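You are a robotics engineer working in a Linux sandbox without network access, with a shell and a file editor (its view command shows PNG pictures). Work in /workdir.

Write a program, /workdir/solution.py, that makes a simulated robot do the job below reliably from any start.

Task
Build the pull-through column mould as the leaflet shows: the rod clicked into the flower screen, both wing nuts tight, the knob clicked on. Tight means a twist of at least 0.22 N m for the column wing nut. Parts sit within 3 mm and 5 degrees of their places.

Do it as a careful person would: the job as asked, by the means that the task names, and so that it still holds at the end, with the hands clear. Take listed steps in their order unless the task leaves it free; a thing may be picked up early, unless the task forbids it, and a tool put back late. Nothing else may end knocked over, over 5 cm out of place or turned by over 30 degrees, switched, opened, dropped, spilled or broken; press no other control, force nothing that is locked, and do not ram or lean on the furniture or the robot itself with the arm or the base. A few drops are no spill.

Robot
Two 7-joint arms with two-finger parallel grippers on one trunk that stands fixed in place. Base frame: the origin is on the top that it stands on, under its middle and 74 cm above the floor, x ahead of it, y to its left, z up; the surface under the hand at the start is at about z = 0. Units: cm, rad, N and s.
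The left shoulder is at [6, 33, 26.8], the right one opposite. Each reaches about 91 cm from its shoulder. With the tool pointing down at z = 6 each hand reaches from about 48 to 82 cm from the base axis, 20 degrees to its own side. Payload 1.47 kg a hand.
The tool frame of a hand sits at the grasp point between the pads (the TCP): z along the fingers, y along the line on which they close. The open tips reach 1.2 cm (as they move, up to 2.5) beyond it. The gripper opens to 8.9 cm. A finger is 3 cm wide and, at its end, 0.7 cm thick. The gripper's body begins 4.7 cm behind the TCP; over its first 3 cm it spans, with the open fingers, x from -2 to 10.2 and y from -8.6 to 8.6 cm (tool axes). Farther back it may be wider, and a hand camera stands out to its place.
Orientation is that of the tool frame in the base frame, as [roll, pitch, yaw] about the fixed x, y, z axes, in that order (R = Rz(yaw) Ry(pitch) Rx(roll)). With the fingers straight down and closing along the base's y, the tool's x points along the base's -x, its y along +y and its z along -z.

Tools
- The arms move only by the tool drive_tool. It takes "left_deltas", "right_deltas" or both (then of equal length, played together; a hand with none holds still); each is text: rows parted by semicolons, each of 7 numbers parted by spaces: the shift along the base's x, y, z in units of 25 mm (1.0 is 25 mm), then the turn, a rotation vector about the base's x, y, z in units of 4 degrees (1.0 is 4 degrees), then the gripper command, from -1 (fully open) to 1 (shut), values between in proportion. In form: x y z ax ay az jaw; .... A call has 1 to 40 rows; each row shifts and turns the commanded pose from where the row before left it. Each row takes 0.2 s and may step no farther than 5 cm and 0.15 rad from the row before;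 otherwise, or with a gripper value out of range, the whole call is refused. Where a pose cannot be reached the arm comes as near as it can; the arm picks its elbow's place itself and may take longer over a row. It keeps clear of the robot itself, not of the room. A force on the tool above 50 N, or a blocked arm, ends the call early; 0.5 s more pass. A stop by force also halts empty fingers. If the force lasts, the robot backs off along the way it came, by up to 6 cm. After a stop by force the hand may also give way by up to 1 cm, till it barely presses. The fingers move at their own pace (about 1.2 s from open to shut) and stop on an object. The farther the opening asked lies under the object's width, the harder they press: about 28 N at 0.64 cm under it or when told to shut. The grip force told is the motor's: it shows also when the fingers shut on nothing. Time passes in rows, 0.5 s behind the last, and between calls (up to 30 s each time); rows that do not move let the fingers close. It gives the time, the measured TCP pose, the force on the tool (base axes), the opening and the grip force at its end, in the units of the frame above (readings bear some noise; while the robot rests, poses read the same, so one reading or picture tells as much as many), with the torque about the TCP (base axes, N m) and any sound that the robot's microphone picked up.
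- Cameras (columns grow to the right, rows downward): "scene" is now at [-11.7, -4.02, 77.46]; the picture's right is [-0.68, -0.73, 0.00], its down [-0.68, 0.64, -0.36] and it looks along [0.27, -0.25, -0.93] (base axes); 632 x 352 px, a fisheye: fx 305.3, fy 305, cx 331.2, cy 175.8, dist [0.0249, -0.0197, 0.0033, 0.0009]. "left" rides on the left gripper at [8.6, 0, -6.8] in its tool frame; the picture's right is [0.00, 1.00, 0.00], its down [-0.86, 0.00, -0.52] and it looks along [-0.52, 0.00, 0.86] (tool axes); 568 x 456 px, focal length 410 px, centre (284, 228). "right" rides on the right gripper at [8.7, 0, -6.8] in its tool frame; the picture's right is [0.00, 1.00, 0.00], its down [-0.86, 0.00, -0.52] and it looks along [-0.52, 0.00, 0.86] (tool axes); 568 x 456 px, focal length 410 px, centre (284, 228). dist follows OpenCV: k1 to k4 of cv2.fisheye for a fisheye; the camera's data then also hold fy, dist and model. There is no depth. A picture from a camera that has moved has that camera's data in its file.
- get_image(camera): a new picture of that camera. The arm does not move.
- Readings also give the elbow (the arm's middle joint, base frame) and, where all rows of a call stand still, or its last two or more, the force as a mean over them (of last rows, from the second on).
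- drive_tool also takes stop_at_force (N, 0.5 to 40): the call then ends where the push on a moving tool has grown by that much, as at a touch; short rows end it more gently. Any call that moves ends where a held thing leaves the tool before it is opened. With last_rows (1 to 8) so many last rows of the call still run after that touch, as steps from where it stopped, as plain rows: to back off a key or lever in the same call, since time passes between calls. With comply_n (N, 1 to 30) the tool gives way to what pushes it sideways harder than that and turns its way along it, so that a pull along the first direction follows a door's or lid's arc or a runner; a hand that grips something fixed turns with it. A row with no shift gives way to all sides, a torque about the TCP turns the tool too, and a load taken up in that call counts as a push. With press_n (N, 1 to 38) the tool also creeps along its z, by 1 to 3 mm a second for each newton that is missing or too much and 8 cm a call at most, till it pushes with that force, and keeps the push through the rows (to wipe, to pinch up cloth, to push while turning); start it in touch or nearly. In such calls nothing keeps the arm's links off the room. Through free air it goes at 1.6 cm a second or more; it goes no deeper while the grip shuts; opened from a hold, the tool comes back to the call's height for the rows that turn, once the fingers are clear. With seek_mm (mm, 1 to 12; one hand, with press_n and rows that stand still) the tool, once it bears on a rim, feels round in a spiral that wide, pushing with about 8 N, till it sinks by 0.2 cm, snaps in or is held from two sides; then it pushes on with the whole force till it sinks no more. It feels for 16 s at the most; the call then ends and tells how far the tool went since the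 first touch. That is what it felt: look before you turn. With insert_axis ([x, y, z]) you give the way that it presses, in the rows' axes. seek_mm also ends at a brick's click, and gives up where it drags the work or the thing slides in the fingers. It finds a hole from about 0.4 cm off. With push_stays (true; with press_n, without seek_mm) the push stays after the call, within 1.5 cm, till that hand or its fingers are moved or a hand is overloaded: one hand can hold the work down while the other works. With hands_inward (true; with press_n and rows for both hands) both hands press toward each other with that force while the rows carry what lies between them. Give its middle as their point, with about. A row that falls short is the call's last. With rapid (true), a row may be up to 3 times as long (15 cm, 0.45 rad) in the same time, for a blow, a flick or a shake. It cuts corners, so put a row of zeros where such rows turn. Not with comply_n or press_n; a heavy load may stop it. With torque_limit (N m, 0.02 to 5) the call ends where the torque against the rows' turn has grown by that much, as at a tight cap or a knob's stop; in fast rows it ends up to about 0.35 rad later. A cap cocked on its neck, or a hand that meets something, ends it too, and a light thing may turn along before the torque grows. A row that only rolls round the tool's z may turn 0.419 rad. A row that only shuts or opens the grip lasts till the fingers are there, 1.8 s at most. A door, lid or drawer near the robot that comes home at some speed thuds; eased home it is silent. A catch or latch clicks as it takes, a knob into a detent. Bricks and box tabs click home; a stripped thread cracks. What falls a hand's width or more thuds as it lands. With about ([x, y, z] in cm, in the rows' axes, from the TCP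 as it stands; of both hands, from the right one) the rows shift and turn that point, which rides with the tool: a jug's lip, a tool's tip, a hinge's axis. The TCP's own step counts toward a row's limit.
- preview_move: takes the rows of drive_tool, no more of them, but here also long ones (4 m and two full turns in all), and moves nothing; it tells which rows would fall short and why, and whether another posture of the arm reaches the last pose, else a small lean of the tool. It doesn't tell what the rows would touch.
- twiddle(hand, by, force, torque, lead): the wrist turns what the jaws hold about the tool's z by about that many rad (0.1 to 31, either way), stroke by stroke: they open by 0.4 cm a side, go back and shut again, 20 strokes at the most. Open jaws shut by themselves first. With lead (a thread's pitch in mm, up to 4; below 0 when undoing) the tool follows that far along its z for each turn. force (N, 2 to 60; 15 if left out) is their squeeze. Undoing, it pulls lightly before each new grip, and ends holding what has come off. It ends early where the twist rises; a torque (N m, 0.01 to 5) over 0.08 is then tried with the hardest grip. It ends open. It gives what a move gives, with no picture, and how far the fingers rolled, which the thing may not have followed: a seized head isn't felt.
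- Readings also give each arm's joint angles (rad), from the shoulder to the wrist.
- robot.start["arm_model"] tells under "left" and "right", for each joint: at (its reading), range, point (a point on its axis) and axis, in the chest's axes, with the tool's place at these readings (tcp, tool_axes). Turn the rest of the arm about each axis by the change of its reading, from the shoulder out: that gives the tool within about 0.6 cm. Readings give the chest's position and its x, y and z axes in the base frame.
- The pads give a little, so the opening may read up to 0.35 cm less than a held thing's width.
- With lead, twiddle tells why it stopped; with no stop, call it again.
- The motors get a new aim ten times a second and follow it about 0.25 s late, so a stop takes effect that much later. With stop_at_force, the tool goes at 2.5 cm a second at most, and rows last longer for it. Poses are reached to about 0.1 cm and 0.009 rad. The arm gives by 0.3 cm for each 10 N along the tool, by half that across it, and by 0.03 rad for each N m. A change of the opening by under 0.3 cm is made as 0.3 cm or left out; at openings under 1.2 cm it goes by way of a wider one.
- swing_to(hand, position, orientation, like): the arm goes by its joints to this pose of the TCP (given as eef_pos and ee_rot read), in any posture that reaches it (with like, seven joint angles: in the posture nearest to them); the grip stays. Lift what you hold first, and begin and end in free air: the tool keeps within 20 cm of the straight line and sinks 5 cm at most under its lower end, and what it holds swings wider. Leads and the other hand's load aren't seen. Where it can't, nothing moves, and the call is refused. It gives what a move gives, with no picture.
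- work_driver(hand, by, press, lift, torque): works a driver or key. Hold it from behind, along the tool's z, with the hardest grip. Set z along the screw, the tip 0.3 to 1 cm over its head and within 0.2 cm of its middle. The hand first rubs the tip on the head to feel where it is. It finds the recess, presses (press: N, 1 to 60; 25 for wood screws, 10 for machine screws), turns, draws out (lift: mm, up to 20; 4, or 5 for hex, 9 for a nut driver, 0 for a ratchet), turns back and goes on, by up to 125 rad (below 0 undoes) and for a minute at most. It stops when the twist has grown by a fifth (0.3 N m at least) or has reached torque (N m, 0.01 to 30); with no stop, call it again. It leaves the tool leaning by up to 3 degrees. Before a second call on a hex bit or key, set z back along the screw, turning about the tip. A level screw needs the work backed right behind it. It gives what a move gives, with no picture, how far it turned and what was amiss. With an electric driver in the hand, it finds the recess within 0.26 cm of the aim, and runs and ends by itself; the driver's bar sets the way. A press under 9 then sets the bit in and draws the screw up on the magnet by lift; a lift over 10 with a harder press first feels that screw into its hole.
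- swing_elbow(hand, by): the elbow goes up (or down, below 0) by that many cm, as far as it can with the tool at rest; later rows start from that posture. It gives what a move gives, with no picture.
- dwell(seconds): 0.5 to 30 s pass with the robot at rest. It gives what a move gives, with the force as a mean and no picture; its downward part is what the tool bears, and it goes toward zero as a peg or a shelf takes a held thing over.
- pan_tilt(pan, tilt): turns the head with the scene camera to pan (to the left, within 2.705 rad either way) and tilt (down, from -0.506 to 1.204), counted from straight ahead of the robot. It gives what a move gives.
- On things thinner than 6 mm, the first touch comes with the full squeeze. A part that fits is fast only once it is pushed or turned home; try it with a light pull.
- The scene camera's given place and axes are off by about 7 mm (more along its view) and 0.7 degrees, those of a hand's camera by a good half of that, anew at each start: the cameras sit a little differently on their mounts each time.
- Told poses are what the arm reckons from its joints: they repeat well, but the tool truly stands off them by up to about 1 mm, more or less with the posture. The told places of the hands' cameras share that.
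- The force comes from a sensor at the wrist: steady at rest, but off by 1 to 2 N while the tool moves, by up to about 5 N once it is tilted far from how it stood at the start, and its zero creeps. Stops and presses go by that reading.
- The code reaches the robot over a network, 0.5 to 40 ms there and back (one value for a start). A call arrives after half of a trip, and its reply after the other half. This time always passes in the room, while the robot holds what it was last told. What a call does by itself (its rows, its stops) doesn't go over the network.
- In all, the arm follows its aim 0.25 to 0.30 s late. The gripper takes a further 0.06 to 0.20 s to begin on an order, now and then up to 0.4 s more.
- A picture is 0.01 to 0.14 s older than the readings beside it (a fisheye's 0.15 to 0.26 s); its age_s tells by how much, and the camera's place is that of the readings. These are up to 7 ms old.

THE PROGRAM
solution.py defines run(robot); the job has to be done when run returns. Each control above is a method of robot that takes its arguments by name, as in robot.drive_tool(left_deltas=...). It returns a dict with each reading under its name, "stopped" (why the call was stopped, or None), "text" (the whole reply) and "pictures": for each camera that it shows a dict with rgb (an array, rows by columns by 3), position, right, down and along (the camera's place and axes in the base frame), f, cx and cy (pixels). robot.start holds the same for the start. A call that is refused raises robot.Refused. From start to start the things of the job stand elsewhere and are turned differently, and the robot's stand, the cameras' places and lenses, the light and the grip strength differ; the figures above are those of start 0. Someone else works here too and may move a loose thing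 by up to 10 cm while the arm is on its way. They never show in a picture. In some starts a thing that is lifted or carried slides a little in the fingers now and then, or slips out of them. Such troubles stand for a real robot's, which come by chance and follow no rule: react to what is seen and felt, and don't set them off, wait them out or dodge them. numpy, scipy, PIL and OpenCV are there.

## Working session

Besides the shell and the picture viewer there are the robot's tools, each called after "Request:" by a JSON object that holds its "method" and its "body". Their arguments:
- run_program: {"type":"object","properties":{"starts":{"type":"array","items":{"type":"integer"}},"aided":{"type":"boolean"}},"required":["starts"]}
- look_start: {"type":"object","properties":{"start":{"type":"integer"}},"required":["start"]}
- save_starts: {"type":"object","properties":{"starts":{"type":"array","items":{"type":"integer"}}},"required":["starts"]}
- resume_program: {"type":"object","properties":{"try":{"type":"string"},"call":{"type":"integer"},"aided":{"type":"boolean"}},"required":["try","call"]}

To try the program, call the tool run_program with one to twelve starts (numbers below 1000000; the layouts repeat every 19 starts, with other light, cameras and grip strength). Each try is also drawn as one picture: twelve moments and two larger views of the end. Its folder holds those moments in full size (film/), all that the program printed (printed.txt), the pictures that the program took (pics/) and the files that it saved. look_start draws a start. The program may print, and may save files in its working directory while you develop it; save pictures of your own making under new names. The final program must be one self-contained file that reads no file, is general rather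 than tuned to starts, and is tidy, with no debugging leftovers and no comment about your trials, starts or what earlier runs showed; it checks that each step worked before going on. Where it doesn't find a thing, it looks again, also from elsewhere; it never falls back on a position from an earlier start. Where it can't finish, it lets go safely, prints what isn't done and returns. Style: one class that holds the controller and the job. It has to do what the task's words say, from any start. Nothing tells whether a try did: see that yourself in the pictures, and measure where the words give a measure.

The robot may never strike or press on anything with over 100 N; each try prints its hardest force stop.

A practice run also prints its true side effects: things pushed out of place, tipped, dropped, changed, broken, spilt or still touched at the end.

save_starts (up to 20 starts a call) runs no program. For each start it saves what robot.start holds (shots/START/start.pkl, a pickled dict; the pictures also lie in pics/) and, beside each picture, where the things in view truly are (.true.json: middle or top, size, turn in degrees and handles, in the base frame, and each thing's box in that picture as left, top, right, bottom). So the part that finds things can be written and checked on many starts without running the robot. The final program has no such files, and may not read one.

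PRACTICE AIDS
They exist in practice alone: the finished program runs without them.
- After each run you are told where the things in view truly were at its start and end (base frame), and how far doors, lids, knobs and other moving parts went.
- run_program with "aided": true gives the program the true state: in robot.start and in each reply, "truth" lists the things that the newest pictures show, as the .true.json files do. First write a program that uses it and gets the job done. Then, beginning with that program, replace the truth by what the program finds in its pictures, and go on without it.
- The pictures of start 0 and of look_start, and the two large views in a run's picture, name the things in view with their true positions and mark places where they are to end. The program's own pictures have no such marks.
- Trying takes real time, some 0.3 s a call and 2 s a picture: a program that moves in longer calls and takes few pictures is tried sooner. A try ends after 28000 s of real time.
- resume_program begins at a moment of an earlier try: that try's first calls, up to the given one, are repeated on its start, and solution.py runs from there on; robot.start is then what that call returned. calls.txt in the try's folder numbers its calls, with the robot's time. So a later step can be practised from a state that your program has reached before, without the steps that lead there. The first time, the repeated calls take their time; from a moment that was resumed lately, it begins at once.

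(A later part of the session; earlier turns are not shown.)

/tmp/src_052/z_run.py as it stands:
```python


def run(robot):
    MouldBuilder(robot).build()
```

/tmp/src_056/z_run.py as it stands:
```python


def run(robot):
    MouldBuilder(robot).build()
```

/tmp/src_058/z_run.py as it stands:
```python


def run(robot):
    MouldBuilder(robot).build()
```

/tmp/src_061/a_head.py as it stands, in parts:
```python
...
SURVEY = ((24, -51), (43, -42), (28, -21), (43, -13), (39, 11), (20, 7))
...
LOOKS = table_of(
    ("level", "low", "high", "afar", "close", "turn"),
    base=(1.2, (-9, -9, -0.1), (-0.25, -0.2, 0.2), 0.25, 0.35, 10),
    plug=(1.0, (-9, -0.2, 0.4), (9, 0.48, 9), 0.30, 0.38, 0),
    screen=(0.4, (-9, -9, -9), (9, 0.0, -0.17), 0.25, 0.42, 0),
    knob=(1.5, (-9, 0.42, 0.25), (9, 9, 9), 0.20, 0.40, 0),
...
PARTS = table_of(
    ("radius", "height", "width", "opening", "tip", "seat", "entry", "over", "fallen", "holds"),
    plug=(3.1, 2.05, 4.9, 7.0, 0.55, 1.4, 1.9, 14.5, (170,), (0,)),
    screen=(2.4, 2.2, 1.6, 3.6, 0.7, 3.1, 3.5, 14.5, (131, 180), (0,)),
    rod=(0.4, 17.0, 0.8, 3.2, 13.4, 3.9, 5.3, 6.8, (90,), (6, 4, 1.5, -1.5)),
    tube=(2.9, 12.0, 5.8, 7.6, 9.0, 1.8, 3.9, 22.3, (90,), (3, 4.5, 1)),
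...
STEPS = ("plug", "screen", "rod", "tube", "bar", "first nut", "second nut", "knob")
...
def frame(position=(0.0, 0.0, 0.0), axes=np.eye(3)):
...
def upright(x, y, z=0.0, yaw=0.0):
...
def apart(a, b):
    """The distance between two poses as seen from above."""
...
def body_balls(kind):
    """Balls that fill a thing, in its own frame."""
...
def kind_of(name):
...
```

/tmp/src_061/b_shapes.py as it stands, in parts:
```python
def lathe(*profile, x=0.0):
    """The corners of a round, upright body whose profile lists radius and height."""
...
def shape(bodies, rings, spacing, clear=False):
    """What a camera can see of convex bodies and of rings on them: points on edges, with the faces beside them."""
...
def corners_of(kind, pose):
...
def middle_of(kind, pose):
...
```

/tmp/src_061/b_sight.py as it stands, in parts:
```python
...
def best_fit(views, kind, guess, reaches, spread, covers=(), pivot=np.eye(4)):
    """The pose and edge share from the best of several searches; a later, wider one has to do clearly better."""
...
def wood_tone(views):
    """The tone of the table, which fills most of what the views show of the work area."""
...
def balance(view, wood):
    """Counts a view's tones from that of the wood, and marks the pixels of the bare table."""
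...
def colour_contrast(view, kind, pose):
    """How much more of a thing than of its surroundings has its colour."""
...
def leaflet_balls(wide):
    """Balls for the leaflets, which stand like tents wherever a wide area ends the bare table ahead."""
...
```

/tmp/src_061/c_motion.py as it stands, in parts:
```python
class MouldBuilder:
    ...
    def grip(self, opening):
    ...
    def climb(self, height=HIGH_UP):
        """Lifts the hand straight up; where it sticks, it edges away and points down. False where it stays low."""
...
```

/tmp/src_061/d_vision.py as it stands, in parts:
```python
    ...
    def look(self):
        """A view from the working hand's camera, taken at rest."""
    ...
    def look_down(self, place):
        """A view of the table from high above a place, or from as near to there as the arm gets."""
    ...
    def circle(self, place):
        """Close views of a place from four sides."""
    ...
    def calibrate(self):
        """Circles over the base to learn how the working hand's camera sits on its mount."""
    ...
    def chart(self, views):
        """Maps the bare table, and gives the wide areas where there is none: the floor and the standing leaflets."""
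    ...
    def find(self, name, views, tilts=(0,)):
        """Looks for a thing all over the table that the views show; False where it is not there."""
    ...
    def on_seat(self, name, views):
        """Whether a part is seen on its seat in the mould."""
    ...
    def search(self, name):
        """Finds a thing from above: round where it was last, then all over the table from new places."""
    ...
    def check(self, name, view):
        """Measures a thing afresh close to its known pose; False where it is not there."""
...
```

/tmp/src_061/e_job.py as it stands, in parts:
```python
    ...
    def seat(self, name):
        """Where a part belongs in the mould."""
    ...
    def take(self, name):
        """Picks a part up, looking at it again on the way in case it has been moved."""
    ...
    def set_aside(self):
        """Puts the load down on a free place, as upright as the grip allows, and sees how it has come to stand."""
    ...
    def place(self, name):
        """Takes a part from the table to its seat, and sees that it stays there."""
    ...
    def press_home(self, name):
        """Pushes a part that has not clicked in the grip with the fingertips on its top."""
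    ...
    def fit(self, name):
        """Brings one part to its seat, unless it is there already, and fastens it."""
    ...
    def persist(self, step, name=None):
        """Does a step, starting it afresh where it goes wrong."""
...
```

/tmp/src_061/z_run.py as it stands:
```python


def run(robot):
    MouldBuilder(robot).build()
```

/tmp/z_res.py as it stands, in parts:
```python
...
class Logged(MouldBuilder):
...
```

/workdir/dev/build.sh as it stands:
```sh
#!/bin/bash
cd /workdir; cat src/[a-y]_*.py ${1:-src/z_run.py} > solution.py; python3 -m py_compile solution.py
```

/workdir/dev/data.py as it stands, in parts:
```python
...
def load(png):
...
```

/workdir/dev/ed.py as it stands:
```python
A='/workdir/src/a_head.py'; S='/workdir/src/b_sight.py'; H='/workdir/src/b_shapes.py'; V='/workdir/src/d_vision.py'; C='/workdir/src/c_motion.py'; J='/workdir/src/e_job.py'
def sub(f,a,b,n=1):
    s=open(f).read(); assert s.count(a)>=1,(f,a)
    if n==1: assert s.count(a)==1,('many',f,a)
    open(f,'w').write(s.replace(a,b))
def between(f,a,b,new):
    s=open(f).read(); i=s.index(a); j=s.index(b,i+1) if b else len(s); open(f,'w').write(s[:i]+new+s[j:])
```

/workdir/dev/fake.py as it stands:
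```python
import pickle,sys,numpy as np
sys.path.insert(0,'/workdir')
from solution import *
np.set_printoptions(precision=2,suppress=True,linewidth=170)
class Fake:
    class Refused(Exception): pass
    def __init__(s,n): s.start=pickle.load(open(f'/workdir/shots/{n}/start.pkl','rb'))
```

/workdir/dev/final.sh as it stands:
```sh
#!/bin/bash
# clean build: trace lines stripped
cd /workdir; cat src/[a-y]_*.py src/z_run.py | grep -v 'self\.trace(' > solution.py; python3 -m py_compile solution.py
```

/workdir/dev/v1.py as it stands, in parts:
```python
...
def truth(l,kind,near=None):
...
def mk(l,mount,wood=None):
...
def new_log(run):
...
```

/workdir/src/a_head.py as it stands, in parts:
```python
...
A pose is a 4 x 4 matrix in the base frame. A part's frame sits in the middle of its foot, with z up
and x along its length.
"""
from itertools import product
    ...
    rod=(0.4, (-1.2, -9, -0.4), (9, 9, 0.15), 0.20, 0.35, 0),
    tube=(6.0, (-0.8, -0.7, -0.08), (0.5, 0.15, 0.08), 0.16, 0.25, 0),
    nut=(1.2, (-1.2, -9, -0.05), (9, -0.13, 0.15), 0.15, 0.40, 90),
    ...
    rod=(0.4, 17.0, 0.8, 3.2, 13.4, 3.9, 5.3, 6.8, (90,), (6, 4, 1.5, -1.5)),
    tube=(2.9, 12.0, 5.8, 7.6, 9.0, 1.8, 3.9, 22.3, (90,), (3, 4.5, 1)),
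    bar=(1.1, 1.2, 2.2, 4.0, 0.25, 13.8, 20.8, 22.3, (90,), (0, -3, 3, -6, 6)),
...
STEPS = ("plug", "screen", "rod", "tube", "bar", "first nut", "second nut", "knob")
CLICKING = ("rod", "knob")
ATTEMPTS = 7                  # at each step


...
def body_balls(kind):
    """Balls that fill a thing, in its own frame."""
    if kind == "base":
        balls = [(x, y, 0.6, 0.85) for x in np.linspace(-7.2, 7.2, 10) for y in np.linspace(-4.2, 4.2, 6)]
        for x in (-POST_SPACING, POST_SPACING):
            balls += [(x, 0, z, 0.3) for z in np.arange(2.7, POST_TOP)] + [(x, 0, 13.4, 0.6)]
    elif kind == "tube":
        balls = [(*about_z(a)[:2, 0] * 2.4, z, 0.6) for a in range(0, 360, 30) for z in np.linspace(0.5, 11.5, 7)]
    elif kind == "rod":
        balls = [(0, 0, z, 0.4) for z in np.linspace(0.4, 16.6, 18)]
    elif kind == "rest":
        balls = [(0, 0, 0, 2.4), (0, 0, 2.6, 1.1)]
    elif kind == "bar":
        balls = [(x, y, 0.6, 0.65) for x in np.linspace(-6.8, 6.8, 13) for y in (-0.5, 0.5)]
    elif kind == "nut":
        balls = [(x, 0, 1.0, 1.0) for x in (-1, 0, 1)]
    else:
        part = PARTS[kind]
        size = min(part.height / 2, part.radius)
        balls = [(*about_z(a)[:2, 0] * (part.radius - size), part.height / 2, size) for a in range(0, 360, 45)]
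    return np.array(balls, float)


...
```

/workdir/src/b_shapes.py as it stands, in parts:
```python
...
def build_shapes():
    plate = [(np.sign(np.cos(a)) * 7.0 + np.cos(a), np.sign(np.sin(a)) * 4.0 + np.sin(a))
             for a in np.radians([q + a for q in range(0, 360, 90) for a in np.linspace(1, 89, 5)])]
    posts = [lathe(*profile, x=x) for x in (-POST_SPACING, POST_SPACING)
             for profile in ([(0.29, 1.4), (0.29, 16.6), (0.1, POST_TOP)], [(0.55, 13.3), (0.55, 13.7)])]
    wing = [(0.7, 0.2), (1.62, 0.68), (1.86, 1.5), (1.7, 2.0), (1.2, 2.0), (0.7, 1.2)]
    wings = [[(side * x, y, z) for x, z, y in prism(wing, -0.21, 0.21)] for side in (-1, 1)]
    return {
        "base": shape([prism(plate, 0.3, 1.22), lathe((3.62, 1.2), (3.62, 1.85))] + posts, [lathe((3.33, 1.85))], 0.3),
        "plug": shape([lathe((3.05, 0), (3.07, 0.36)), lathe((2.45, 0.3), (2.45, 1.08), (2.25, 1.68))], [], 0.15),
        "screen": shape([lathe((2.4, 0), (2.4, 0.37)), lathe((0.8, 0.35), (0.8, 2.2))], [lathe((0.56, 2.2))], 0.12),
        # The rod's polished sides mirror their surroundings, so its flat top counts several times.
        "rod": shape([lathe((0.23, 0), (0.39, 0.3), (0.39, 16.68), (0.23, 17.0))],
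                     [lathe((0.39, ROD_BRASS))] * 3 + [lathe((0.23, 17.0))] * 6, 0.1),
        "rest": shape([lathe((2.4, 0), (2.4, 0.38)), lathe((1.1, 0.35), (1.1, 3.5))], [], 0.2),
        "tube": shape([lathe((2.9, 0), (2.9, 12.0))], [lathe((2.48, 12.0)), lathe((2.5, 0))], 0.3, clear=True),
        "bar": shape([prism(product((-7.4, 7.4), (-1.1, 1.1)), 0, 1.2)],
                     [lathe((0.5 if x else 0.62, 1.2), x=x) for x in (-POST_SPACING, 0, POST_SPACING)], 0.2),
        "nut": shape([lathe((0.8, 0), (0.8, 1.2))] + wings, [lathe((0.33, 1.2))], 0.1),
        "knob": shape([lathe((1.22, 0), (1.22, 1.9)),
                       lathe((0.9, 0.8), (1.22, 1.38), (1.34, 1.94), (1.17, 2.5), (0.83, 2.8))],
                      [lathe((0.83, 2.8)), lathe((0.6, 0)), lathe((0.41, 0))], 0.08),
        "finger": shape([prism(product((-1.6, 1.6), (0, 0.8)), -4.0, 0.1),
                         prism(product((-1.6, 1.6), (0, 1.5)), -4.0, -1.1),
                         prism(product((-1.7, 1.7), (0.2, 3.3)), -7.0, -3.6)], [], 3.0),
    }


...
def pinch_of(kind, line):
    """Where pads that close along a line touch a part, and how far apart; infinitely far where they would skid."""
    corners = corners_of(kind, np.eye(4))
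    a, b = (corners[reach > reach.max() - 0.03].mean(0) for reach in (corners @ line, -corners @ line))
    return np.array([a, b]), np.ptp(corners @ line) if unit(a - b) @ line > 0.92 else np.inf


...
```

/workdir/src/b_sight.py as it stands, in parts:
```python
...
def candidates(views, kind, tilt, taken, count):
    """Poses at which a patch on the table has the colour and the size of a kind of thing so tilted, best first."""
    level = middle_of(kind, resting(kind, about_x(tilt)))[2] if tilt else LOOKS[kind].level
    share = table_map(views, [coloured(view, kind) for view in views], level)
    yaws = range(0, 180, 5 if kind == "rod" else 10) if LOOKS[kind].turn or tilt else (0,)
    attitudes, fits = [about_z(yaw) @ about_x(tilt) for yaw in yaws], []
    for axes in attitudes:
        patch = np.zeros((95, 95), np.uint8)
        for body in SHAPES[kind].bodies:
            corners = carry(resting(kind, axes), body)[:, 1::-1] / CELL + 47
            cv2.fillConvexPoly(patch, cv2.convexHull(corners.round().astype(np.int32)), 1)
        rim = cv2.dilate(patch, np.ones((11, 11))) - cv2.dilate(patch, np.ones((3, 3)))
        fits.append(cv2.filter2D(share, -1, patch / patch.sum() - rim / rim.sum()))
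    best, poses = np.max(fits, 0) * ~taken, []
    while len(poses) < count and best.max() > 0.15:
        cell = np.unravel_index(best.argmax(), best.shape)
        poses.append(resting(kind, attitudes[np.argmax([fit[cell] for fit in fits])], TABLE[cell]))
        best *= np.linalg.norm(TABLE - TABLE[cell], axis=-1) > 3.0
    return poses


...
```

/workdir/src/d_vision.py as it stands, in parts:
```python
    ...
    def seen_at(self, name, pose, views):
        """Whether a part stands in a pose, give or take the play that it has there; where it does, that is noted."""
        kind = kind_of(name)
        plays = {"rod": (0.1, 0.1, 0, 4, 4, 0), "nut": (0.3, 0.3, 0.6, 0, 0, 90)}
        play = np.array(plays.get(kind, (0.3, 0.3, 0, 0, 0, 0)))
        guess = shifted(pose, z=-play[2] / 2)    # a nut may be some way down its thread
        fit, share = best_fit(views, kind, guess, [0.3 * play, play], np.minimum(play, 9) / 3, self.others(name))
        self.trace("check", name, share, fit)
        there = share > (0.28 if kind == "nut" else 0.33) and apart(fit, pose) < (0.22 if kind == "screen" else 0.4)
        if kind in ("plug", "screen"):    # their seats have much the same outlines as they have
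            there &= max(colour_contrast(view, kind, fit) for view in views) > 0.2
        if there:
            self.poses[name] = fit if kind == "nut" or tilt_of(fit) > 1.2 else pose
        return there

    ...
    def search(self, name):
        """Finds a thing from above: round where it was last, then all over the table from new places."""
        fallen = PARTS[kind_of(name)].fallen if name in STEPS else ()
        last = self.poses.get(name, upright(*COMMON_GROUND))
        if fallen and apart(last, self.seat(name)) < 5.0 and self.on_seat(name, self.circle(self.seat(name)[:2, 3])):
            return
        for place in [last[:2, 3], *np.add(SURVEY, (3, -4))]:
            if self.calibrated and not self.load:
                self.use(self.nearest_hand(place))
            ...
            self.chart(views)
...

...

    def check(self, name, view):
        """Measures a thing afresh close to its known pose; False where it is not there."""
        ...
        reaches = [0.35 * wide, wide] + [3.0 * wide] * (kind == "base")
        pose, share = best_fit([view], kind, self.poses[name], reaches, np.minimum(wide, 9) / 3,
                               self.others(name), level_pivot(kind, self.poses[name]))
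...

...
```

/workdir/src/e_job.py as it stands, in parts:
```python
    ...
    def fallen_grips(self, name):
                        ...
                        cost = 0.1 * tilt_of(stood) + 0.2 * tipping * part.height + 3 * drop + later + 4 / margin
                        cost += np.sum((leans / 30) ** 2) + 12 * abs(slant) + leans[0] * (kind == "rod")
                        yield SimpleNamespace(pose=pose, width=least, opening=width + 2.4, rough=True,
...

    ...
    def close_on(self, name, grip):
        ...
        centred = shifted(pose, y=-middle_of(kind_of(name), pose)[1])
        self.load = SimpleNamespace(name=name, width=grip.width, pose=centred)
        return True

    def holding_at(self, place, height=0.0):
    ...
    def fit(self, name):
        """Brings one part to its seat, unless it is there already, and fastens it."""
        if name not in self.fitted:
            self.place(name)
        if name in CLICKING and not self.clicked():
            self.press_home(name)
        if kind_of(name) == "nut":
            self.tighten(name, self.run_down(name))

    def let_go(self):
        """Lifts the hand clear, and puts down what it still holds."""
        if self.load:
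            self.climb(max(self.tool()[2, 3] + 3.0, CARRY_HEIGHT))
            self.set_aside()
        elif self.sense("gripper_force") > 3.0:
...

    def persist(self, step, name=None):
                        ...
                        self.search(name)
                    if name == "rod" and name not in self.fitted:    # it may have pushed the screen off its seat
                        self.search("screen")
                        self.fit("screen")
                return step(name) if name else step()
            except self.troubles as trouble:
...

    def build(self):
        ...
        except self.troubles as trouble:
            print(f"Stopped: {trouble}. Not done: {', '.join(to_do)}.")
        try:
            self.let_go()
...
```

View /workdir/dev/m.png

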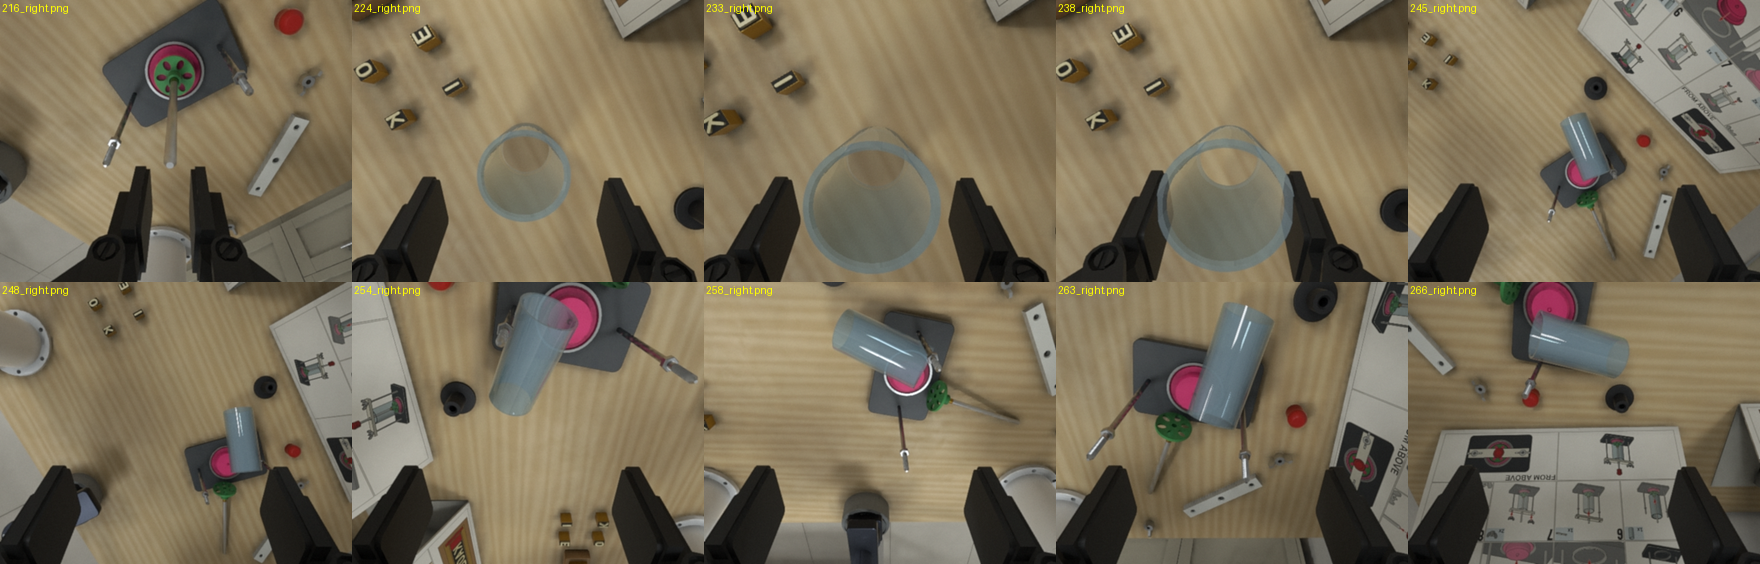

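```bash
cd /workdir; ls runs/*/log.pkl | sed 's/runs.//; s/_start.*//' | uniq -c | tr '\n' ' '; cat dev/v1.py; cat dev/t65.py
```

```text
      1 016       1 017       1 018       1 019       6 020      12 021       8 022       8 023       4 025       6 027      12 028       1 029       1 030       1 031       1 032       1 033       1 034       1 035       1 036      12 037       1 038       1 039       1 040      12 041      12 042       1 043       1 044      12 046       1 051       8 055       1 057       1 059       1 060 import sys; sys.path.insert(0,'/workdir/dev')
from data import *
from solution import *
from vis import save
def truths(ls,kind):
    T={tuple(o['centre']):o for l in ls for o in l['truth'] if o['name']==TRUE[kind]}
    h={'base':17,'rest':3.5}.get(kind) or PARTS[kind].height
    return [upright(*o['centre'][:2],o['foot_top_z'][0] if o['tilt']<1 else o['centre'][2]-h/2,o['yaw']) for o in T.values()]
def truth(l,kind,near=None):
    return min(truths([l],kind),key=lambda p:np.linalg.norm((p-(l['tool'] if near is None else near))[:3,3]),default=None)
def mk(l,mount,wood=None):
    p=load(l['file']); v=make_view(p,mount,l['tool'],l['w']); v.rgb=p['rgb']
    if wood is not None: balance(v,wood)
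    return v
def draw(view,items,half=None,size=450,gain=1.25,text=''):
    pts=[outline(view,k,p,c)[1] for k,p,c in items]; a=pts[0] if len(pts[0]) else np.array([284+228j])
    u,v=(a.real.min()+a.real.max())/2,(a.imag.min()+a.imag.max())/2; half=half or max(np.ptp(a.real),np.ptp(a.imag))*.58+4; k=size/2/half
    im=cv2.warpAffine(np.clip(view.rgb[...,::-1]*gain,0,255).astype(np.uint8),np.array([[-k,0,size/2+u*k],[0,-k,size/2+v*k]]),(size,size),flags=cv2.INTER_CUBIC)
    for a,col in zip(pts,[(0,255,255),(255,255,0),(255,0,255)]*9):
        for z in a: cv2.circle(im,(int((size/2-(z.real-u)*k)*16),int((size/2-(z.imag-v)*k)*16)),12,col,-1,cv2.LINE_AA,4)
    cv2.putText(im,text,(3,14),0,.45,(0,255,0),1,cv2.LINE_AA)
    return im
def cals():
    c=pickle.load(open('/tmp/cal0.pkl','rb')); c.update(pickle.load(open('/tmp/cal1.pkl','rb'))); return c
def new_log(run):
    log,steps,mount,wood,states=pickle.load(open(f'/workdir/runs/{run}/log.pkl','rb'))
    fs=sorted((f for f in glob.glob(f'/workdir/runs/{run}/pics/*.png') if '/000_' not in f),key=lambda f:int(f.split('/')[-1].split('_')[0]))
    assert len(fs)==len(log),(len(fs),len(log))
    for l,f in zip(log,fs): l['file']=f
    return log,steps,mount,wood,states
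def drops():
    for r in sorted(glob.glob('/workdir/runs/023*')):
        r=r.split('/')[-1]; log,steps,mount,wood,states=new_log(r)
        for name in dict.fromkeys(l['drop'] for l in log if 'drop' in l):
            L=[l for l in log if l.get('drop')==name]; k=kind_of(name)
            c=[o for l in L[2:] for o in l['truth'] if o['name']==TRUE[k]]
            if not c: continue
            o=min(c,key=lambda o:np.linalg.norm(o['centre'][:2]-L[2]['tool'][:2,3]))
            if o['centre'][2]>0: yield SimpleNamespace(run=r,name=name,kind=k,L=L,o=o,state=pickle.loads(states[-1][2]),views=lambda L=L,mount=mount,wood=wood:[mk(l,mount['right'],wood['right']) for l in L])
def crop(v,p,half,size=230,text='',items=()):
    z=project(v,np.array(p)); k=size/2/half; u,w=z.real,z.imag
    im=cv2.warpAffine(np.clip(v.rgb[...,::-1]*1.2,0,255).astype(np.uint8),np.array([[-k,0,size/2+u*k],[0,-k,size/2+w*k]]),(size,size),flags=cv2.INTER_CUBIC)
    for kind,pose in items:
        for z in outline(v,kind,pose,v.covers)[1]: cv2.circle(im,(int((size/2-(z.real-u)*k)*16),int((size/2-(z.imag-w)*k)*16)),6,(0,255,255),-1,cv2.LINE_AA,4)
    cv2.putText(im,text,(3,12),0,.4,(255,255,0),1,cv2.LINE_AA); return im
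# the screen as seen with the rod over it
from v1 import *
out=[]
for r in sorted(sum([glob.glob(f'/workdir/runs/{p}*') for p in sys.argv[1:]],[])):
    r=r.split('/')[-1]; log,steps,mount,wood,states=new_log(r)
    L=[l for l in log if l['load'] and l['load'][0]=='rod' and apart(l['tool'],l['poses']['base'])<1 and l['tool'][2,3]<23.5]
    for l in L[-1:]:
        m=Logged.__new__(Logged); m.hand=l['hand']; m.poses=dict(l['poses']); m.fitted=['plug','screen']; m.tool=lambda h=None:l['tool']; m.steps=[{}]
        m.load=SimpleNamespace(name='rod',pose=l['load'][1]); v=mk(l,mount[m.hand],wood[m.hand])
        m.check('base',v); p=m.poses['screen']; ok=m.seen_at('screen',p,[v]); t=m.steps[-1]['trace'][-1]
        out.append(f"{r[-3:]}:{int(ok)},{t[2]:.2f},{apart(t[3],p):.2f},{colour_contrast(v,'screen',t[3]):.1f}")
print(*out)
```

```bash
cd /workdir/dev; python3 - <<'E'
from ed import *
sub(A,'''and x along its length.
''','''and x along its length. Once clicked together, the rod and the screen count as one part: the puller.
''')
sub(A,'''    tube=(6.0, (-0.8''','''    puller=(0.4, (-9, -9, -9), (9, 9, 0.15), 0.20, 0.35, 0),
    tube=(6.0, (-0.8''')
sub(A,'''    tube=(2.9, 12.0,''','''    puller=(2.4, 17.7, 0.8, 3.2, 14.1, 3.1, 3.5, 6.1, (97,), (6, 4, 1.5, -1.5)),
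    tube=(2.9, 12.0,''')
sub(A,'''    elif kind == "rest":
''','''    elif kind == "puller":
        balls = [*body_balls("screen"), *body_balls("rod") + (0, 0, 0.7, 0)]
    elif kind == "rest":
''')
sub(A,'''CLICKING = ("rod", "knob")
''','''CLICKING = ("rod", "knob")
UNDERNEATH = {"rod": ["screen"], "tube": ["puller"], "bar": ["puller", "tube"]}    # what a part can knock off its seat
''')
sub(H,'''        "rest": shape(''','''        "puller": shape(screen + [lathe((0.39, 2.1), (0.39, 17.38), (0.23, 17.7))], [lathe((0.23, 17.7))] * 9, 0.4),
        "rest": shape(''')
sub(H,'''shape([lathe((2.4, 0), (2.4, 0.37)), lathe((0.8, 0.35), (0.8, 2.2))], [lathe((0.56, 2.2))], 0.12)''','''shape(screen, [lathe((0.56, 2.2))], 0.12)''')
sub(H,'''    wing = [(0.7, 0.2)''','''    screen = [lathe((2.4, 0), (2.4, 0.37)), lathe((0.8, 0.35), (0.8, 2.2))]
    wing = [(0.7, 0.2)''')
sub(H,'''    corners = corners_of(kind, np.eye(4))
    a, b =''','''    corners = corners_of("rod" if kind == "puller" else kind, np.eye(4))
    a, b =''')
E
./build.sh
```

```text
(no output)
```

```bash
cd /workdir/dev; python3 - <<'E'
from ed import *
sub(V,'''{"rod": (0.1, 0.1, 0, 4, 4, 0), "nut"''','''{"rod": (0.1, 0.1, 0, 4, 4, 0), "puller": (0.2, 0.2, 0, 3, 3, 0), "nut"''')
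E
./build.sh; cat > t74.py <<'E'
# puller / tube seat checks
from v1 import *
from collections import defaultdict
res=defaultdict(list)
for r in sorted(sum([glob.glob(f'/workdir/runs/{p}*') for p in sys.argv[1:]],[])):
    r=r.split('/')[-1]; log,steps,mount,wood,states=new_log(r)
    def inm(l): return [n for n in STEPS[:5] if n in l['poses'] and apart(l['poses'][n],l['poses']['base'])<.6 and l['poses'][n][2,3]>1]
    near=[i for i,l in enumerate(log) if 'rod' in l['poses'] and not l['load'] and apart(l['tool'],l['poses']['base'])<4 and l['tool'][2,3]<36]
    groups=[]
    for i in near:
        if groups and groups[-1][-1]==i-1 and log[i]['w']>8.5 and log[i-1]['w']>8.5 and len(groups[-1])<4: groups[-1].append(i)
        else: groups.append([i])
    for g in groups:
        l=log[g[-1]]; f=inm(l)
        if len(g) not in(1,4) or not f or (len(g)==1 and (f[-1] not in('rod','tube','bar') or l['poses']['knob'][2,3]>5)): continue
        m=Logged.__new__(Logged); m.hand=l['hand']; m.poses=dict(l['poses']); m.load=None; m.steps=[{}]
        m.fitted=[n for n in f if n not in('rod','screen')]; del m.poses['rod'],m.poses['screen']
        vs=[mk(log[i],mount[m.hand],wood[m.hand]) for i in g]
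        if len(g)==4:
            b=m.poses['base']; sh=[]
            for v in vs: m.check('base',v); sh.append((m.steps[-1]['trace'][-1][2],apart(m.poses['base'],truth(l,'base') if truth(l,'base') is not None else b)))
            res['base'].append(' '.join(f'{a:.2f}/{d:.2f}' for a,d in sh[1::2]))
        for n in ('puller','tube'):
            if n=='tube' and len(g)==1 and f[-1]!='bar': continue
            ok=m.on_seat(n,vs); t=m.steps[-1]['trace'][-1]
            res[n,len(g),f[-1]].append(f"{t[2]:.2f}"+('' if ok else f'!{apart(t[3],m.seat(n)):.1f}'))
for k,v in res.items(): print(k,len(v),*sorted(v)[:14],'..',*sorted(v)[14:][-3:],sep=' ' if k!='base' else ' | ')
E
(python3 t74.py 046 055 > /tmp/a.txt 2>&1 & python3 t74.py 042 041 >/tmp/b.txt 2>&1; wait); cat /tmp/a.txt /tmp/b.txt
```

```text
Traceback (most recent call last):
  File "/workdir/dev/t74.py", line 16, in <module>
    m=Logged.__new__(Logged); m.hand=l['hand']; m.poses=dict(l['poses']); m.load=None; m.steps=[{}]
      ^^^^^^
NameError: name 'Logged' is not defined
Traceback (most recent call last):
  File "/workdir/dev/t74.py", line 16, in <module>
    m=Logged.__new__(Logged); m.hand=l['hand']; m.poses=dict(l['poses']); m.load=None; m.steps=[{}]
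      ^^^^^^
NameError: name 'Logged' is not defined
```

```bash
cd /workdir/dev; ./build.sh dev/z_log.py; (python3 t74.py 046 055 > /tmp/a.txt 2>&1 & python3 t74.py 042 041 >/tmp/b.txt 2>&1; wait); cat /tmp/a.txt /tmp/b.txt
```

```text
('puller', 1, 'rod') 20 0.25!0.1 0.63 0.63 0.68 0.70 0.70 0.71 0.71 0.72 0.72 0.73 0.73 0.74 0.74 .. 0.76 0.78 0.79
('puller', 1, 'tube') 12 0.62 0.63 0.63 0.64 0.66 0.66 0.67 0.69 0.70 0.73 0.75 0.76 ..
('puller', 1, 'bar') 12 0.46 0.47 0.51 0.51 0.60 0.60 0.62 0.64 0.66 0.66 0.69 0.81 ..
('tube', 1, 'bar') 12 0.52 0.54 0.54 0.54 0.56 0.58 0.61 0.61 0.62 0.69 0.71 0.71 ..
base | 22 | 0.67/0.04 0.68/0.04 | 0.67/0.14 0.71/0.11 | 0.73/0.02 0.73/0.03 | 0.73/0.03 0.73/0.04 | 0.76/0.04 0.68/0.01 | 0.80/0.05 0.78/0.07 | 0.80/0.08 0.81/0.06 | 0.80/0.09 0.79/0.09 | 0.81/0.06 0.81/0.06 | 0.81/0.08 0.80/0.06 | 0.83/0.09 0.79/0.09 | 0.83/0.10 0.82/0.08 | 0.83/0.10 0.84/0.11 | 0.84/0.08 0.83/0.08 | .. | 0.87/0.05 0.82/0.04 | 0.87/0.05 0.87/0.05 | 0.87/0.06 0.87/0.05
('puller', 4, 'rod') 2 0.14!0.1 0.71 ..
('tube', 4, 'rod') 2 0.08!0.1 0.09!0.1 ..
('puller', 4, 'bar') 2 0.43 0.45 ..
('tube', 4, 'bar') 2 0.64 0.66 ..
('puller', 4, 'screen') 13 0.15!0.1 0.32!0.4 0.33!0.4 0.33!0.5 0.34 0.35 0.35 0.36 0.36!0.4 0.39 0.41 0.41 0.42 ..
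('tube', 4, 'screen') 13 0.07!0.2 0.08!0.1 0.08!0.1 0.10!0.2 0.10!0.2 0.10!0.2 0.12!0.4 0.13!0.1 0.13!0.2 0.14!0.5 0.14!0.5 0.15!0.4 0.15!0.5 ..
('puller', 4, 'plug') 5 0.14!0.1 0.31!0.4 0.32!0.4 0.34!0.4 0.35 ..
('tube', 4, 'plug') 5 0.09!0.1 0.09!0.1 0.10!0.1 0.10!0.2 0.12!0.5 ..
('puller', 1, 'rod') 24 0.61 0.65 0.67 0.68 0.69 0.70 0.71 0.71 0.71 0.72 0.72 0.72 0.72 0.72 .. 0.79 0.79 0.79
('puller', 1, 'tube') 24 0.59 0.59 0.60 0.60 0.61 0.64 0.64 0.64 0.67 0.67 0.67 0.68 0.69 0.69 .. 0.73 0.73 0.73
('puller', 1, 'bar') 24 0.37 0.37 0.45 0.50 0.51 0.56 0.56 0.58 0.58 0.60 0.61 0.64 0.65 0.65 .. 0.72 0.77 0.78
('tube', 1, 'bar') 24 0.45 0.51 0.51 0.55 0.55 0.56 0.56 0.56 0.57 0.57 0.58 0.59 0.60 0.60 .. 0.70 0.73 0.74
base | 7 | 0.61/0.09 0.69/0.08 | 0.66/0.14 0.66/0.15 | 0.76/0.12 0.75/0.13 | 0.77/0.13 0.83/0.13 | 0.81/0.02 0.82/0.02 | 0.83/0.04 0.84/0.04 | 0.85/0.12 0.84/0.12 | ..
('puller', 4, 'plug') 2 0.19!0.1 0.22!0.1 ..
('tube', 4, 'plug') 2 0.06!0.1 0.06!0.2 ..
('puller', 4, 'bar') 3 0.46 0.48 0.51 ..
('tube', 4, 'bar') 3 0.71 0.74 0.76 ..
('puller', 4, 'tube') 1 0.53 ..
('tube', 4, 'tube') 1 0.79 ..
('puller', 4, 'rod') 1 0.74 ..
('tube', 4, 'rod') 1 0.08!0.1 ..
```

```bash
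cd /workdir/dev; python3 - <<'E'
s=open('t74.py').read()
s=s.replace('''            res[n,len(g),f[-1]].append(''','''            if n=='puller':
                res['green',len(g),f[-1]].append(f"{max(colour_contrast(v,'screen',t[3]) for v in vs):.2f}")
                if t[2]<.3 and f[-1]=='rod': print(r,l['t'],[(o['centre'],o['tilt']) for o in l['truth'] if o['name']=='pull rod'])
                keep=m.poses.pop('puller',None); m.on_seat('rod',vs); res['rod',len(g),f[-1]].append(f"{m.steps[-1]['trace'][-1][2]:.2f}"); m.poses.pop('rod',None)
                if keep is not None: m.poses['puller']=keep
            if 0: res[n,len(g),f[-1]].append(''').replace("for k,v in res.items(): print(k,len(v),*sorted(v)[:14],'..',*sorted(v)[14:][-3:],sep=' ' if k!='base' else ' | ')","res.pop('base')\nfor k,v in sorted(res.items()): print(k,len(v),*sorted(v)[:7],'..',*sorted(v)[7:][-4:])")
open('t75.py','w').write(s)
E
python3 t75.py 046 055 042 041
```

```text
055_start139 191.9 [([32.1, -40.6, 0.4], 90)]
055_start139 220.0 [([32.0, -40.2, 0.4], 90)]
('green', 1, 'bar') 36 0.00 0.00 0.00 0.00 0.00 0.00 0.00 .. 0.04 0.05 0.05 0.06
('green', 1, 'rod') 44 -0.06 0.60 0.61 0.61 0.61 0.61 0.61 .. 0.64 0.64 0.64 0.65
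('green', 1, 'tube') 36 0.35 0.38 0.40 0.40 0.41 0.41 0.41 .. 0.49 0.49 0.55 0.57
('green', 4, 'bar') 5 0.08 0.10 0.13 0.13 0.16 ..
('green', 4, 'plug') 7 -0.06 0.00 0.00 0.76 0.77 0.78 0.80 ..
('green', 4, 'rod') 3 -0.05 0.63 0.65 ..
('green', 4, 'screen') 13 -0.06 0.74 0.74 0.74 0.74 0.75 0.75 .. 0.76 0.79 0.80 0.80
('green', 4, 'tube') 1 0.26 ..
('rod', 1, 'bar') 36 0.23 0.31 0.32 0.34 0.34 0.34 0.46 .. 0.79 0.80 0.83 0.85
('rod', 1, 'rod') 44 0.22 0.43 0.55 0.56 0.62 0.64 0.64 .. 0.80 0.81 0.81 0.82
('rod', 1, 'tube') 36 0.54 0.55 0.56 0.59 0.60 0.61 0.61 .. 0.79 0.82 0.85 0.86
('rod', 4, 'bar') 5 0.30 0.37 0.46 0.49 0.69 ..
('rod', 4, 'plug') 7 0.06 0.08 0.11 0.11 0.12 0.12 0.13 ..
('rod', 4, 'rod') 3 0.12 0.46 0.51 ..
('rod', 4, 'screen') 13 0.06 0.07 0.08 0.09 0.11 0.11 0.12 .. 0.13 0.13 0.15 0.17
('rod', 4, 'tube') 1 0.45 ..
```

```bash
cd /workdir/dev; python3 - <<'E'
from ed import *
sub(V,'''        if kind in ("plug", "screen"):    # their seats have much the same outlines as they have
            there &= max(colour_contrast(view, kind, fit) for view in views) > 0.2
''','''        if kind in ("plug", "screen"):    # their seats have much the same outlines as they have
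            there &= max(colour_contrast(view, kind, fit) for view in views) > 0.2
        if kind == "puller":              # its screen may have to show through the tube
            there &= max(colour_contrast(view, "screen", fit) for view in views) > 0.1
''')
sub(V,'''        fallen = PARTS[kind_of(name)].fallen if name in STEPS else ()
''','''        fallen = PARTS[kind_of(name)].fallen if kind_of(name) in PARTS else ()
''')
sub(V,'''        if fallen and apart(last, self.seat(name)) < 5.0 and self.on_seat(name, self.circle(self.seat(name)[:2, 3])):
            return
''','''        if fallen and apart(last, self.seat(name)) < 5.0:
            views = self.circle(self.seat(name)[:2, 3])
            self.check("base", *views)
            if self.on_seat(name, views):
                return
''')
sub(V,'''    def check(self, name, view):''','''    def check(self, name, *views):''')
sub(V,'''best_fit([view], kind, self.poses[name], reaches,''','''best_fit(views, kind, self.poses[name], reaches,''')
sub(S,'''    yaws = range(0, 180, 5 if kind == "rod" else 10) if LOOKS[kind].turn or tilt else (0,)
''','''    yaws = {"rod": range(0, 180, 5), "puller": range(0, 360, 5)}.get(kind, range(0, 180, 10))
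    yaws = yaws if LOOKS[kind].turn or tilt else (0,)
''')
sub(J,'''leans[0] * (kind == "rod")''','''leans[0] * (kind in ("rod", "puller"))''')
sub(J,'''        self.load = SimpleNamespace(name=name, width=grip.width, pose=centred)
''','''        self.load = SimpleNamespace(name=name, width=grip.width, pose=centred)
        self.fitted = [other for other in self.fitted if other != name]
''')
sub(J,'''            self.press_home(name)
''','''            self.press_home(name)
        if name == "rod":
            del self.poses["rod"], self.poses["screen"]
            self.poses["puller"], self.fitted = self.seat("puller"), ["plug", "puller"]
        if name == "tube" and not self.on_seat("puller", [self.look()]):
            self.restore(name)
            if name not in self.fitted:
                raise RuntimeError("the tube had to come off again for the puller")
''')
sub(J,'''    def let_go(self):''','''    def restore(self, name):
        """Sees that what goes under a part is on its seat; else clears the mould and puts that back."""
        stack = UNDERNEATH.get(name, []) + [name]
        for lower in stack[:-1]:
            self.search(lower)
        for level, lower in enumerate(stack[:-1]):
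            if lower not in self.fitted:
                for upper in stack[:level:-1]:
                    if apart(frame(middle_of(upper, self.poses[upper])), self.poses["base"]) < 10.0:
                        self.take(upper)
                        self.set_aside()
                self.place(lower)

    def let_go(self):''')
sub(J,'''                    if name == "rod" and name not in self.fitted:    # it may have pushed the screen off its seat
                        self.search("screen")
                        self.fit("screen")
''','''                    if name not in self.fitted:
                        self.restore(name)
''')
sub(J,'''            print(f"Stopped: {trouble}. Not done: {', '.join(to_do)}.")
''','''            undone = [lower for lower in UNDERNEATH.get(to_do[0], []) if lower not in self.fitted]
            print(f"Stopped: {trouble}. Not done: {', '.join(undone + to_do)}.")
''')
E
cat > /tmp/body307.py <<'E'
def body(m):
    m.climb()
    views=[m.look_down(np.array(p)) for p in SURVEY]
    m.wood[m.hand]=wood_tone(views)
    for v in views: balance(v,m.wood[m.hand])
    m.leaflets=leaflet_balls(m.chart(views))
    m.poses['base']=upright(31.8,-7.7,0,-12)
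    for n in ('plug','puller'):
        m.poses[n]=m.seat(n); m.fitted.append(n)
    m.calibrate()
    m.bare[:]=False
    m.leaflets=leaflet_balls(m.chart(views))
    print([m.find(n,views) for n in ('knob','bar','rest','first nut','second nut')])
    m.poses['tube']=upright(33,0)
    def first(name,done=[]):
        if not done: done.append(1); raise RuntimeError('slip')
        m.fit(name)
    try: m.persist(first,'tube'); m.persist(m.fit,'bar'); m.let_go()
    finally:
      for s in m.steps:
        for t in s.get('trace',[]):
            if t[0] in('grip','gap') or t[1]=='puller': print(round(s['t']),s['hand'][0],t[0],t[1],np.round(t[2],2),end='; ')
E
python3 mkraw.py right /tmp/body307.py
```

```text
(no output)
```

Request:
{"method": "resume_program", "body": {"try": "061_start307", "call": 210, "aided": true}}

```text
start 307: the program ran to its end; ended at 717 s after 323 calls; force stops 0; side effects: cm rod is still touched; picture: runs/062_start307/film.png
truly, at the start (base frame, cm): column mould base middle [31.8, -7.7, 8.5], turned -12.0 degrees; silicone end plug middle [28.1, 7.3, 1.0], turned 78.0 degrees; flower screen middle [36.9, 3.4, 1.1], turned -78.0 degrees; mould tube middle [32.8, 17.4, 6.0], turned 138.0 degrees; guide bar middle [34.3, -28.2, 0.6], turned 32.0 degrees; pull rod middle [45.9, 2.4, 9.0], turned -100.0 degrees; pull knob middle [45.2, -12.1, 1.4], turned 97.0 degrees; column wing nut middle [20.4, -35.9, 1.0], turned -84.0 degrees; column wing nut middle [43.7, -20.0, 1.0], turned 19.0 degrees; column mould leaflet middle [61.3, -7.9, 13.3], turned -89.0 degrees; rod rest middle [45.9, 2.4, 1.8], turned -100.0 degrees
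truly, at the end (base frame, cm): column mould base middle [32.4, -6.3, 8.5], turned 0.0 degrees; silicone end plug middle [32.4, -6.3, 2.4], turned 6.0 degrees; flower screen middle [17.9, -20.0, 9.3], turned -101.0 degrees; mould tube middle [30.0, 10.0, 6.0], turned 95.0 degrees; guide bar middle [34.3, -28.2, 0.6], turned 32.0 degrees; pull rod middle [18.0, -20.0, 17.4], turned -38.0 degrees; pull knob middle [45.2, -12.1, 1.4], turned 97.0 degrees; column wing nut middle [20.4, -35.9, 1.0], turned -84.0 degrees; rod rest middle [45.9, 2.4, 1.8], turned -100.0 degrees; column mould leaflet middle [61.3, -7.9, 13.3], turned -89.0 degrees
[np.True_, np.True_, np.True_, np.True_, np.True_]
Trying again: slip.
Trying again: the tube slipped out of the fingers.
Trying again: the left hand did not get to [ 19. -20.  12.].
Trying again: the left hand did not get to [ 19. -20.  12.].
Trying again: the left hand did not get to [ 19. -20.  12.].
Trying again: the left hand did not get to [ 19. -20.  12.].
358 r check puller 0.14; 367 r find puller 0.42; 393 r examine puller 0.63; 393 r grip tube [30.   4.5  1.5]; 487 r check puller 0.15; 497 r find puller 0.43; 524 r examine puller 0.62; 524 r grip tube [70.    1.    0.76]; 564 r gap tube -0.03; 645 l grip tube [-25.   0.]; 675 l gap tube 0.01; 678 l grip puller [-90.    -1.5    1.33]; 689 l check puller 0.71; 697 l check puller 0.71; t(first,'tube'); m.persist(m.fit,'bar'); m.let_go()
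         ~~~~~~~~~^^^^^^^^^^^^^^
  File "solution.py", line 1691, in persist
    self.let_go()
    ~~~~~~~~~~~^^
  File "solution.py", line 1681, in let_go
    self.set_aside()
    ~~~~~~~~~~~~~~^^
  File "solution.py", line 1460, in set_aside
    self.travel(self.holding_at(place, 5.0), slack=1.5)
    ~~~~~~~~~~~^^^^^^^^^^^^^^^^^^^^^^^^^^^^^^^^^^^^^^^^
  File "solution.py", line 946, in travel
    raise RuntimeError(f"the {self.hand} hand did not get to {np.round(goal[:3, 3], 1)}")
RuntimeError: the left hand did not get to [ 19. -20.  12.]
```

```bash
cd /workdir/dev; cat > t76.py <<'E'
from fake import *
log,steps,*_=pickle.load(open(f'/workdir/runs/{sys.argv[1]}/log.pkl','rb'))
for s in steps:
    if float(sys.argv[2])<s['t']<float(sys.argv[3]):
        tr=[(t[0],t[1],np.round(t[2],2).tolist()) for t in s.get('trace',[]) if len(t)>2]
        print(s['call'],round(s['t'],1),s['hand'][0],s['tool'][:3,3].round(1),s['aim'][:3,3].round(1),'z',s['tool'][:3,2].round(1),'w',s['w'],np.round(s['F'],0),np.round(s['q'],1),str(s['stopped'])[:60] if s['stopped'] else '',tr or '')
E
python3 t76.py 062_start307 696 712
```

```text
301 696.7 l [ 31.  -22.4   2.7] [ 31.  -22.4   2.7] z [ 0.1  0.1 -1. ] w 3.17 [ 0. -0.  0.] [ 1.3  0.7 -0.1  1.6 -0.1  0.9 -1.3]  [('check', 'puller', 0.71)]
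303 698.4 l [ 31.  -22.4   2.7] [ 31.  -22.4   2.7] z [ 0.1  0.1 -1. ] w 0.75 [ 0. -0.  0.] [ 1.3  0.7 -0.1  1.6 -0.1  0.9 -1.3]  
304 699.9 l [ 31.  -22.4   7.2] [ 31.  -22.4   7.2] z [ 0.1  0.1 -1. ] w 0.75 [ 0. -0. -0.] [ 1.3  0.7 -0.1  1.6 -0.1  0.9 -1.3]  
306 704.4 l [ 21.1 -20.6  12.9] [ 21.1 -20.6  12.8] z [-0.9 -0.1 -0.3] w 0.75 [-0. -0.  0.] [ 0.6  1.   0.4  1.3  0.7  1.6 -2.3]  
307 706.0 l [ 19.5 -20.   12.2] [ 19.1 -20.   12. ] z [-1. -0. -0.] w 0.75 [-0. -0.  0.] [ 0.6  1.2  0.5  1.1  0.7  1.9 -2.2] stopped in row 4 (left hand): the arm was blocked; the comma 
308 707.5 l [ 19.5 -20.   23. ] [ 19.5 -20.   23. ] z [-1. -0. -0.] w 0.75 [ 0. -0.  0.] [ 0.6  1.   0.6  1.2  0.8  1.9 -2.1]  
311 708.9 l [ 19.3 -20.   15.1] [ 19. -20.  12.] z [-1. -0. -0.] w 0.75 [-0. -0.  0.] [ 0.6  1.2  0.6  1.1  0.7  1.9 -2.2] stopped in row 4 (left hand): the arm was blocked; the comma 
312 710.1 l [ 19.3 -20.   23. ] [ 19.3 -20.   23. ] z [-1. -0. -0.] w 0.75 [-0. -0.  0.] [ 0.5  1.   0.6  1.2  0.8  1.9 -2.1]  
315 711.7 l [ 19.3 -20.   12.8] [ 19. -20.  12.] z [-1. -0. -0.] w 0.75 [-0.  0.  0.] [ 0.6  1.2  0.6  1.1  0.7  1.8 -2.2] stopped in row 4 (left hand): the arm was blocked (forearm o 
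```

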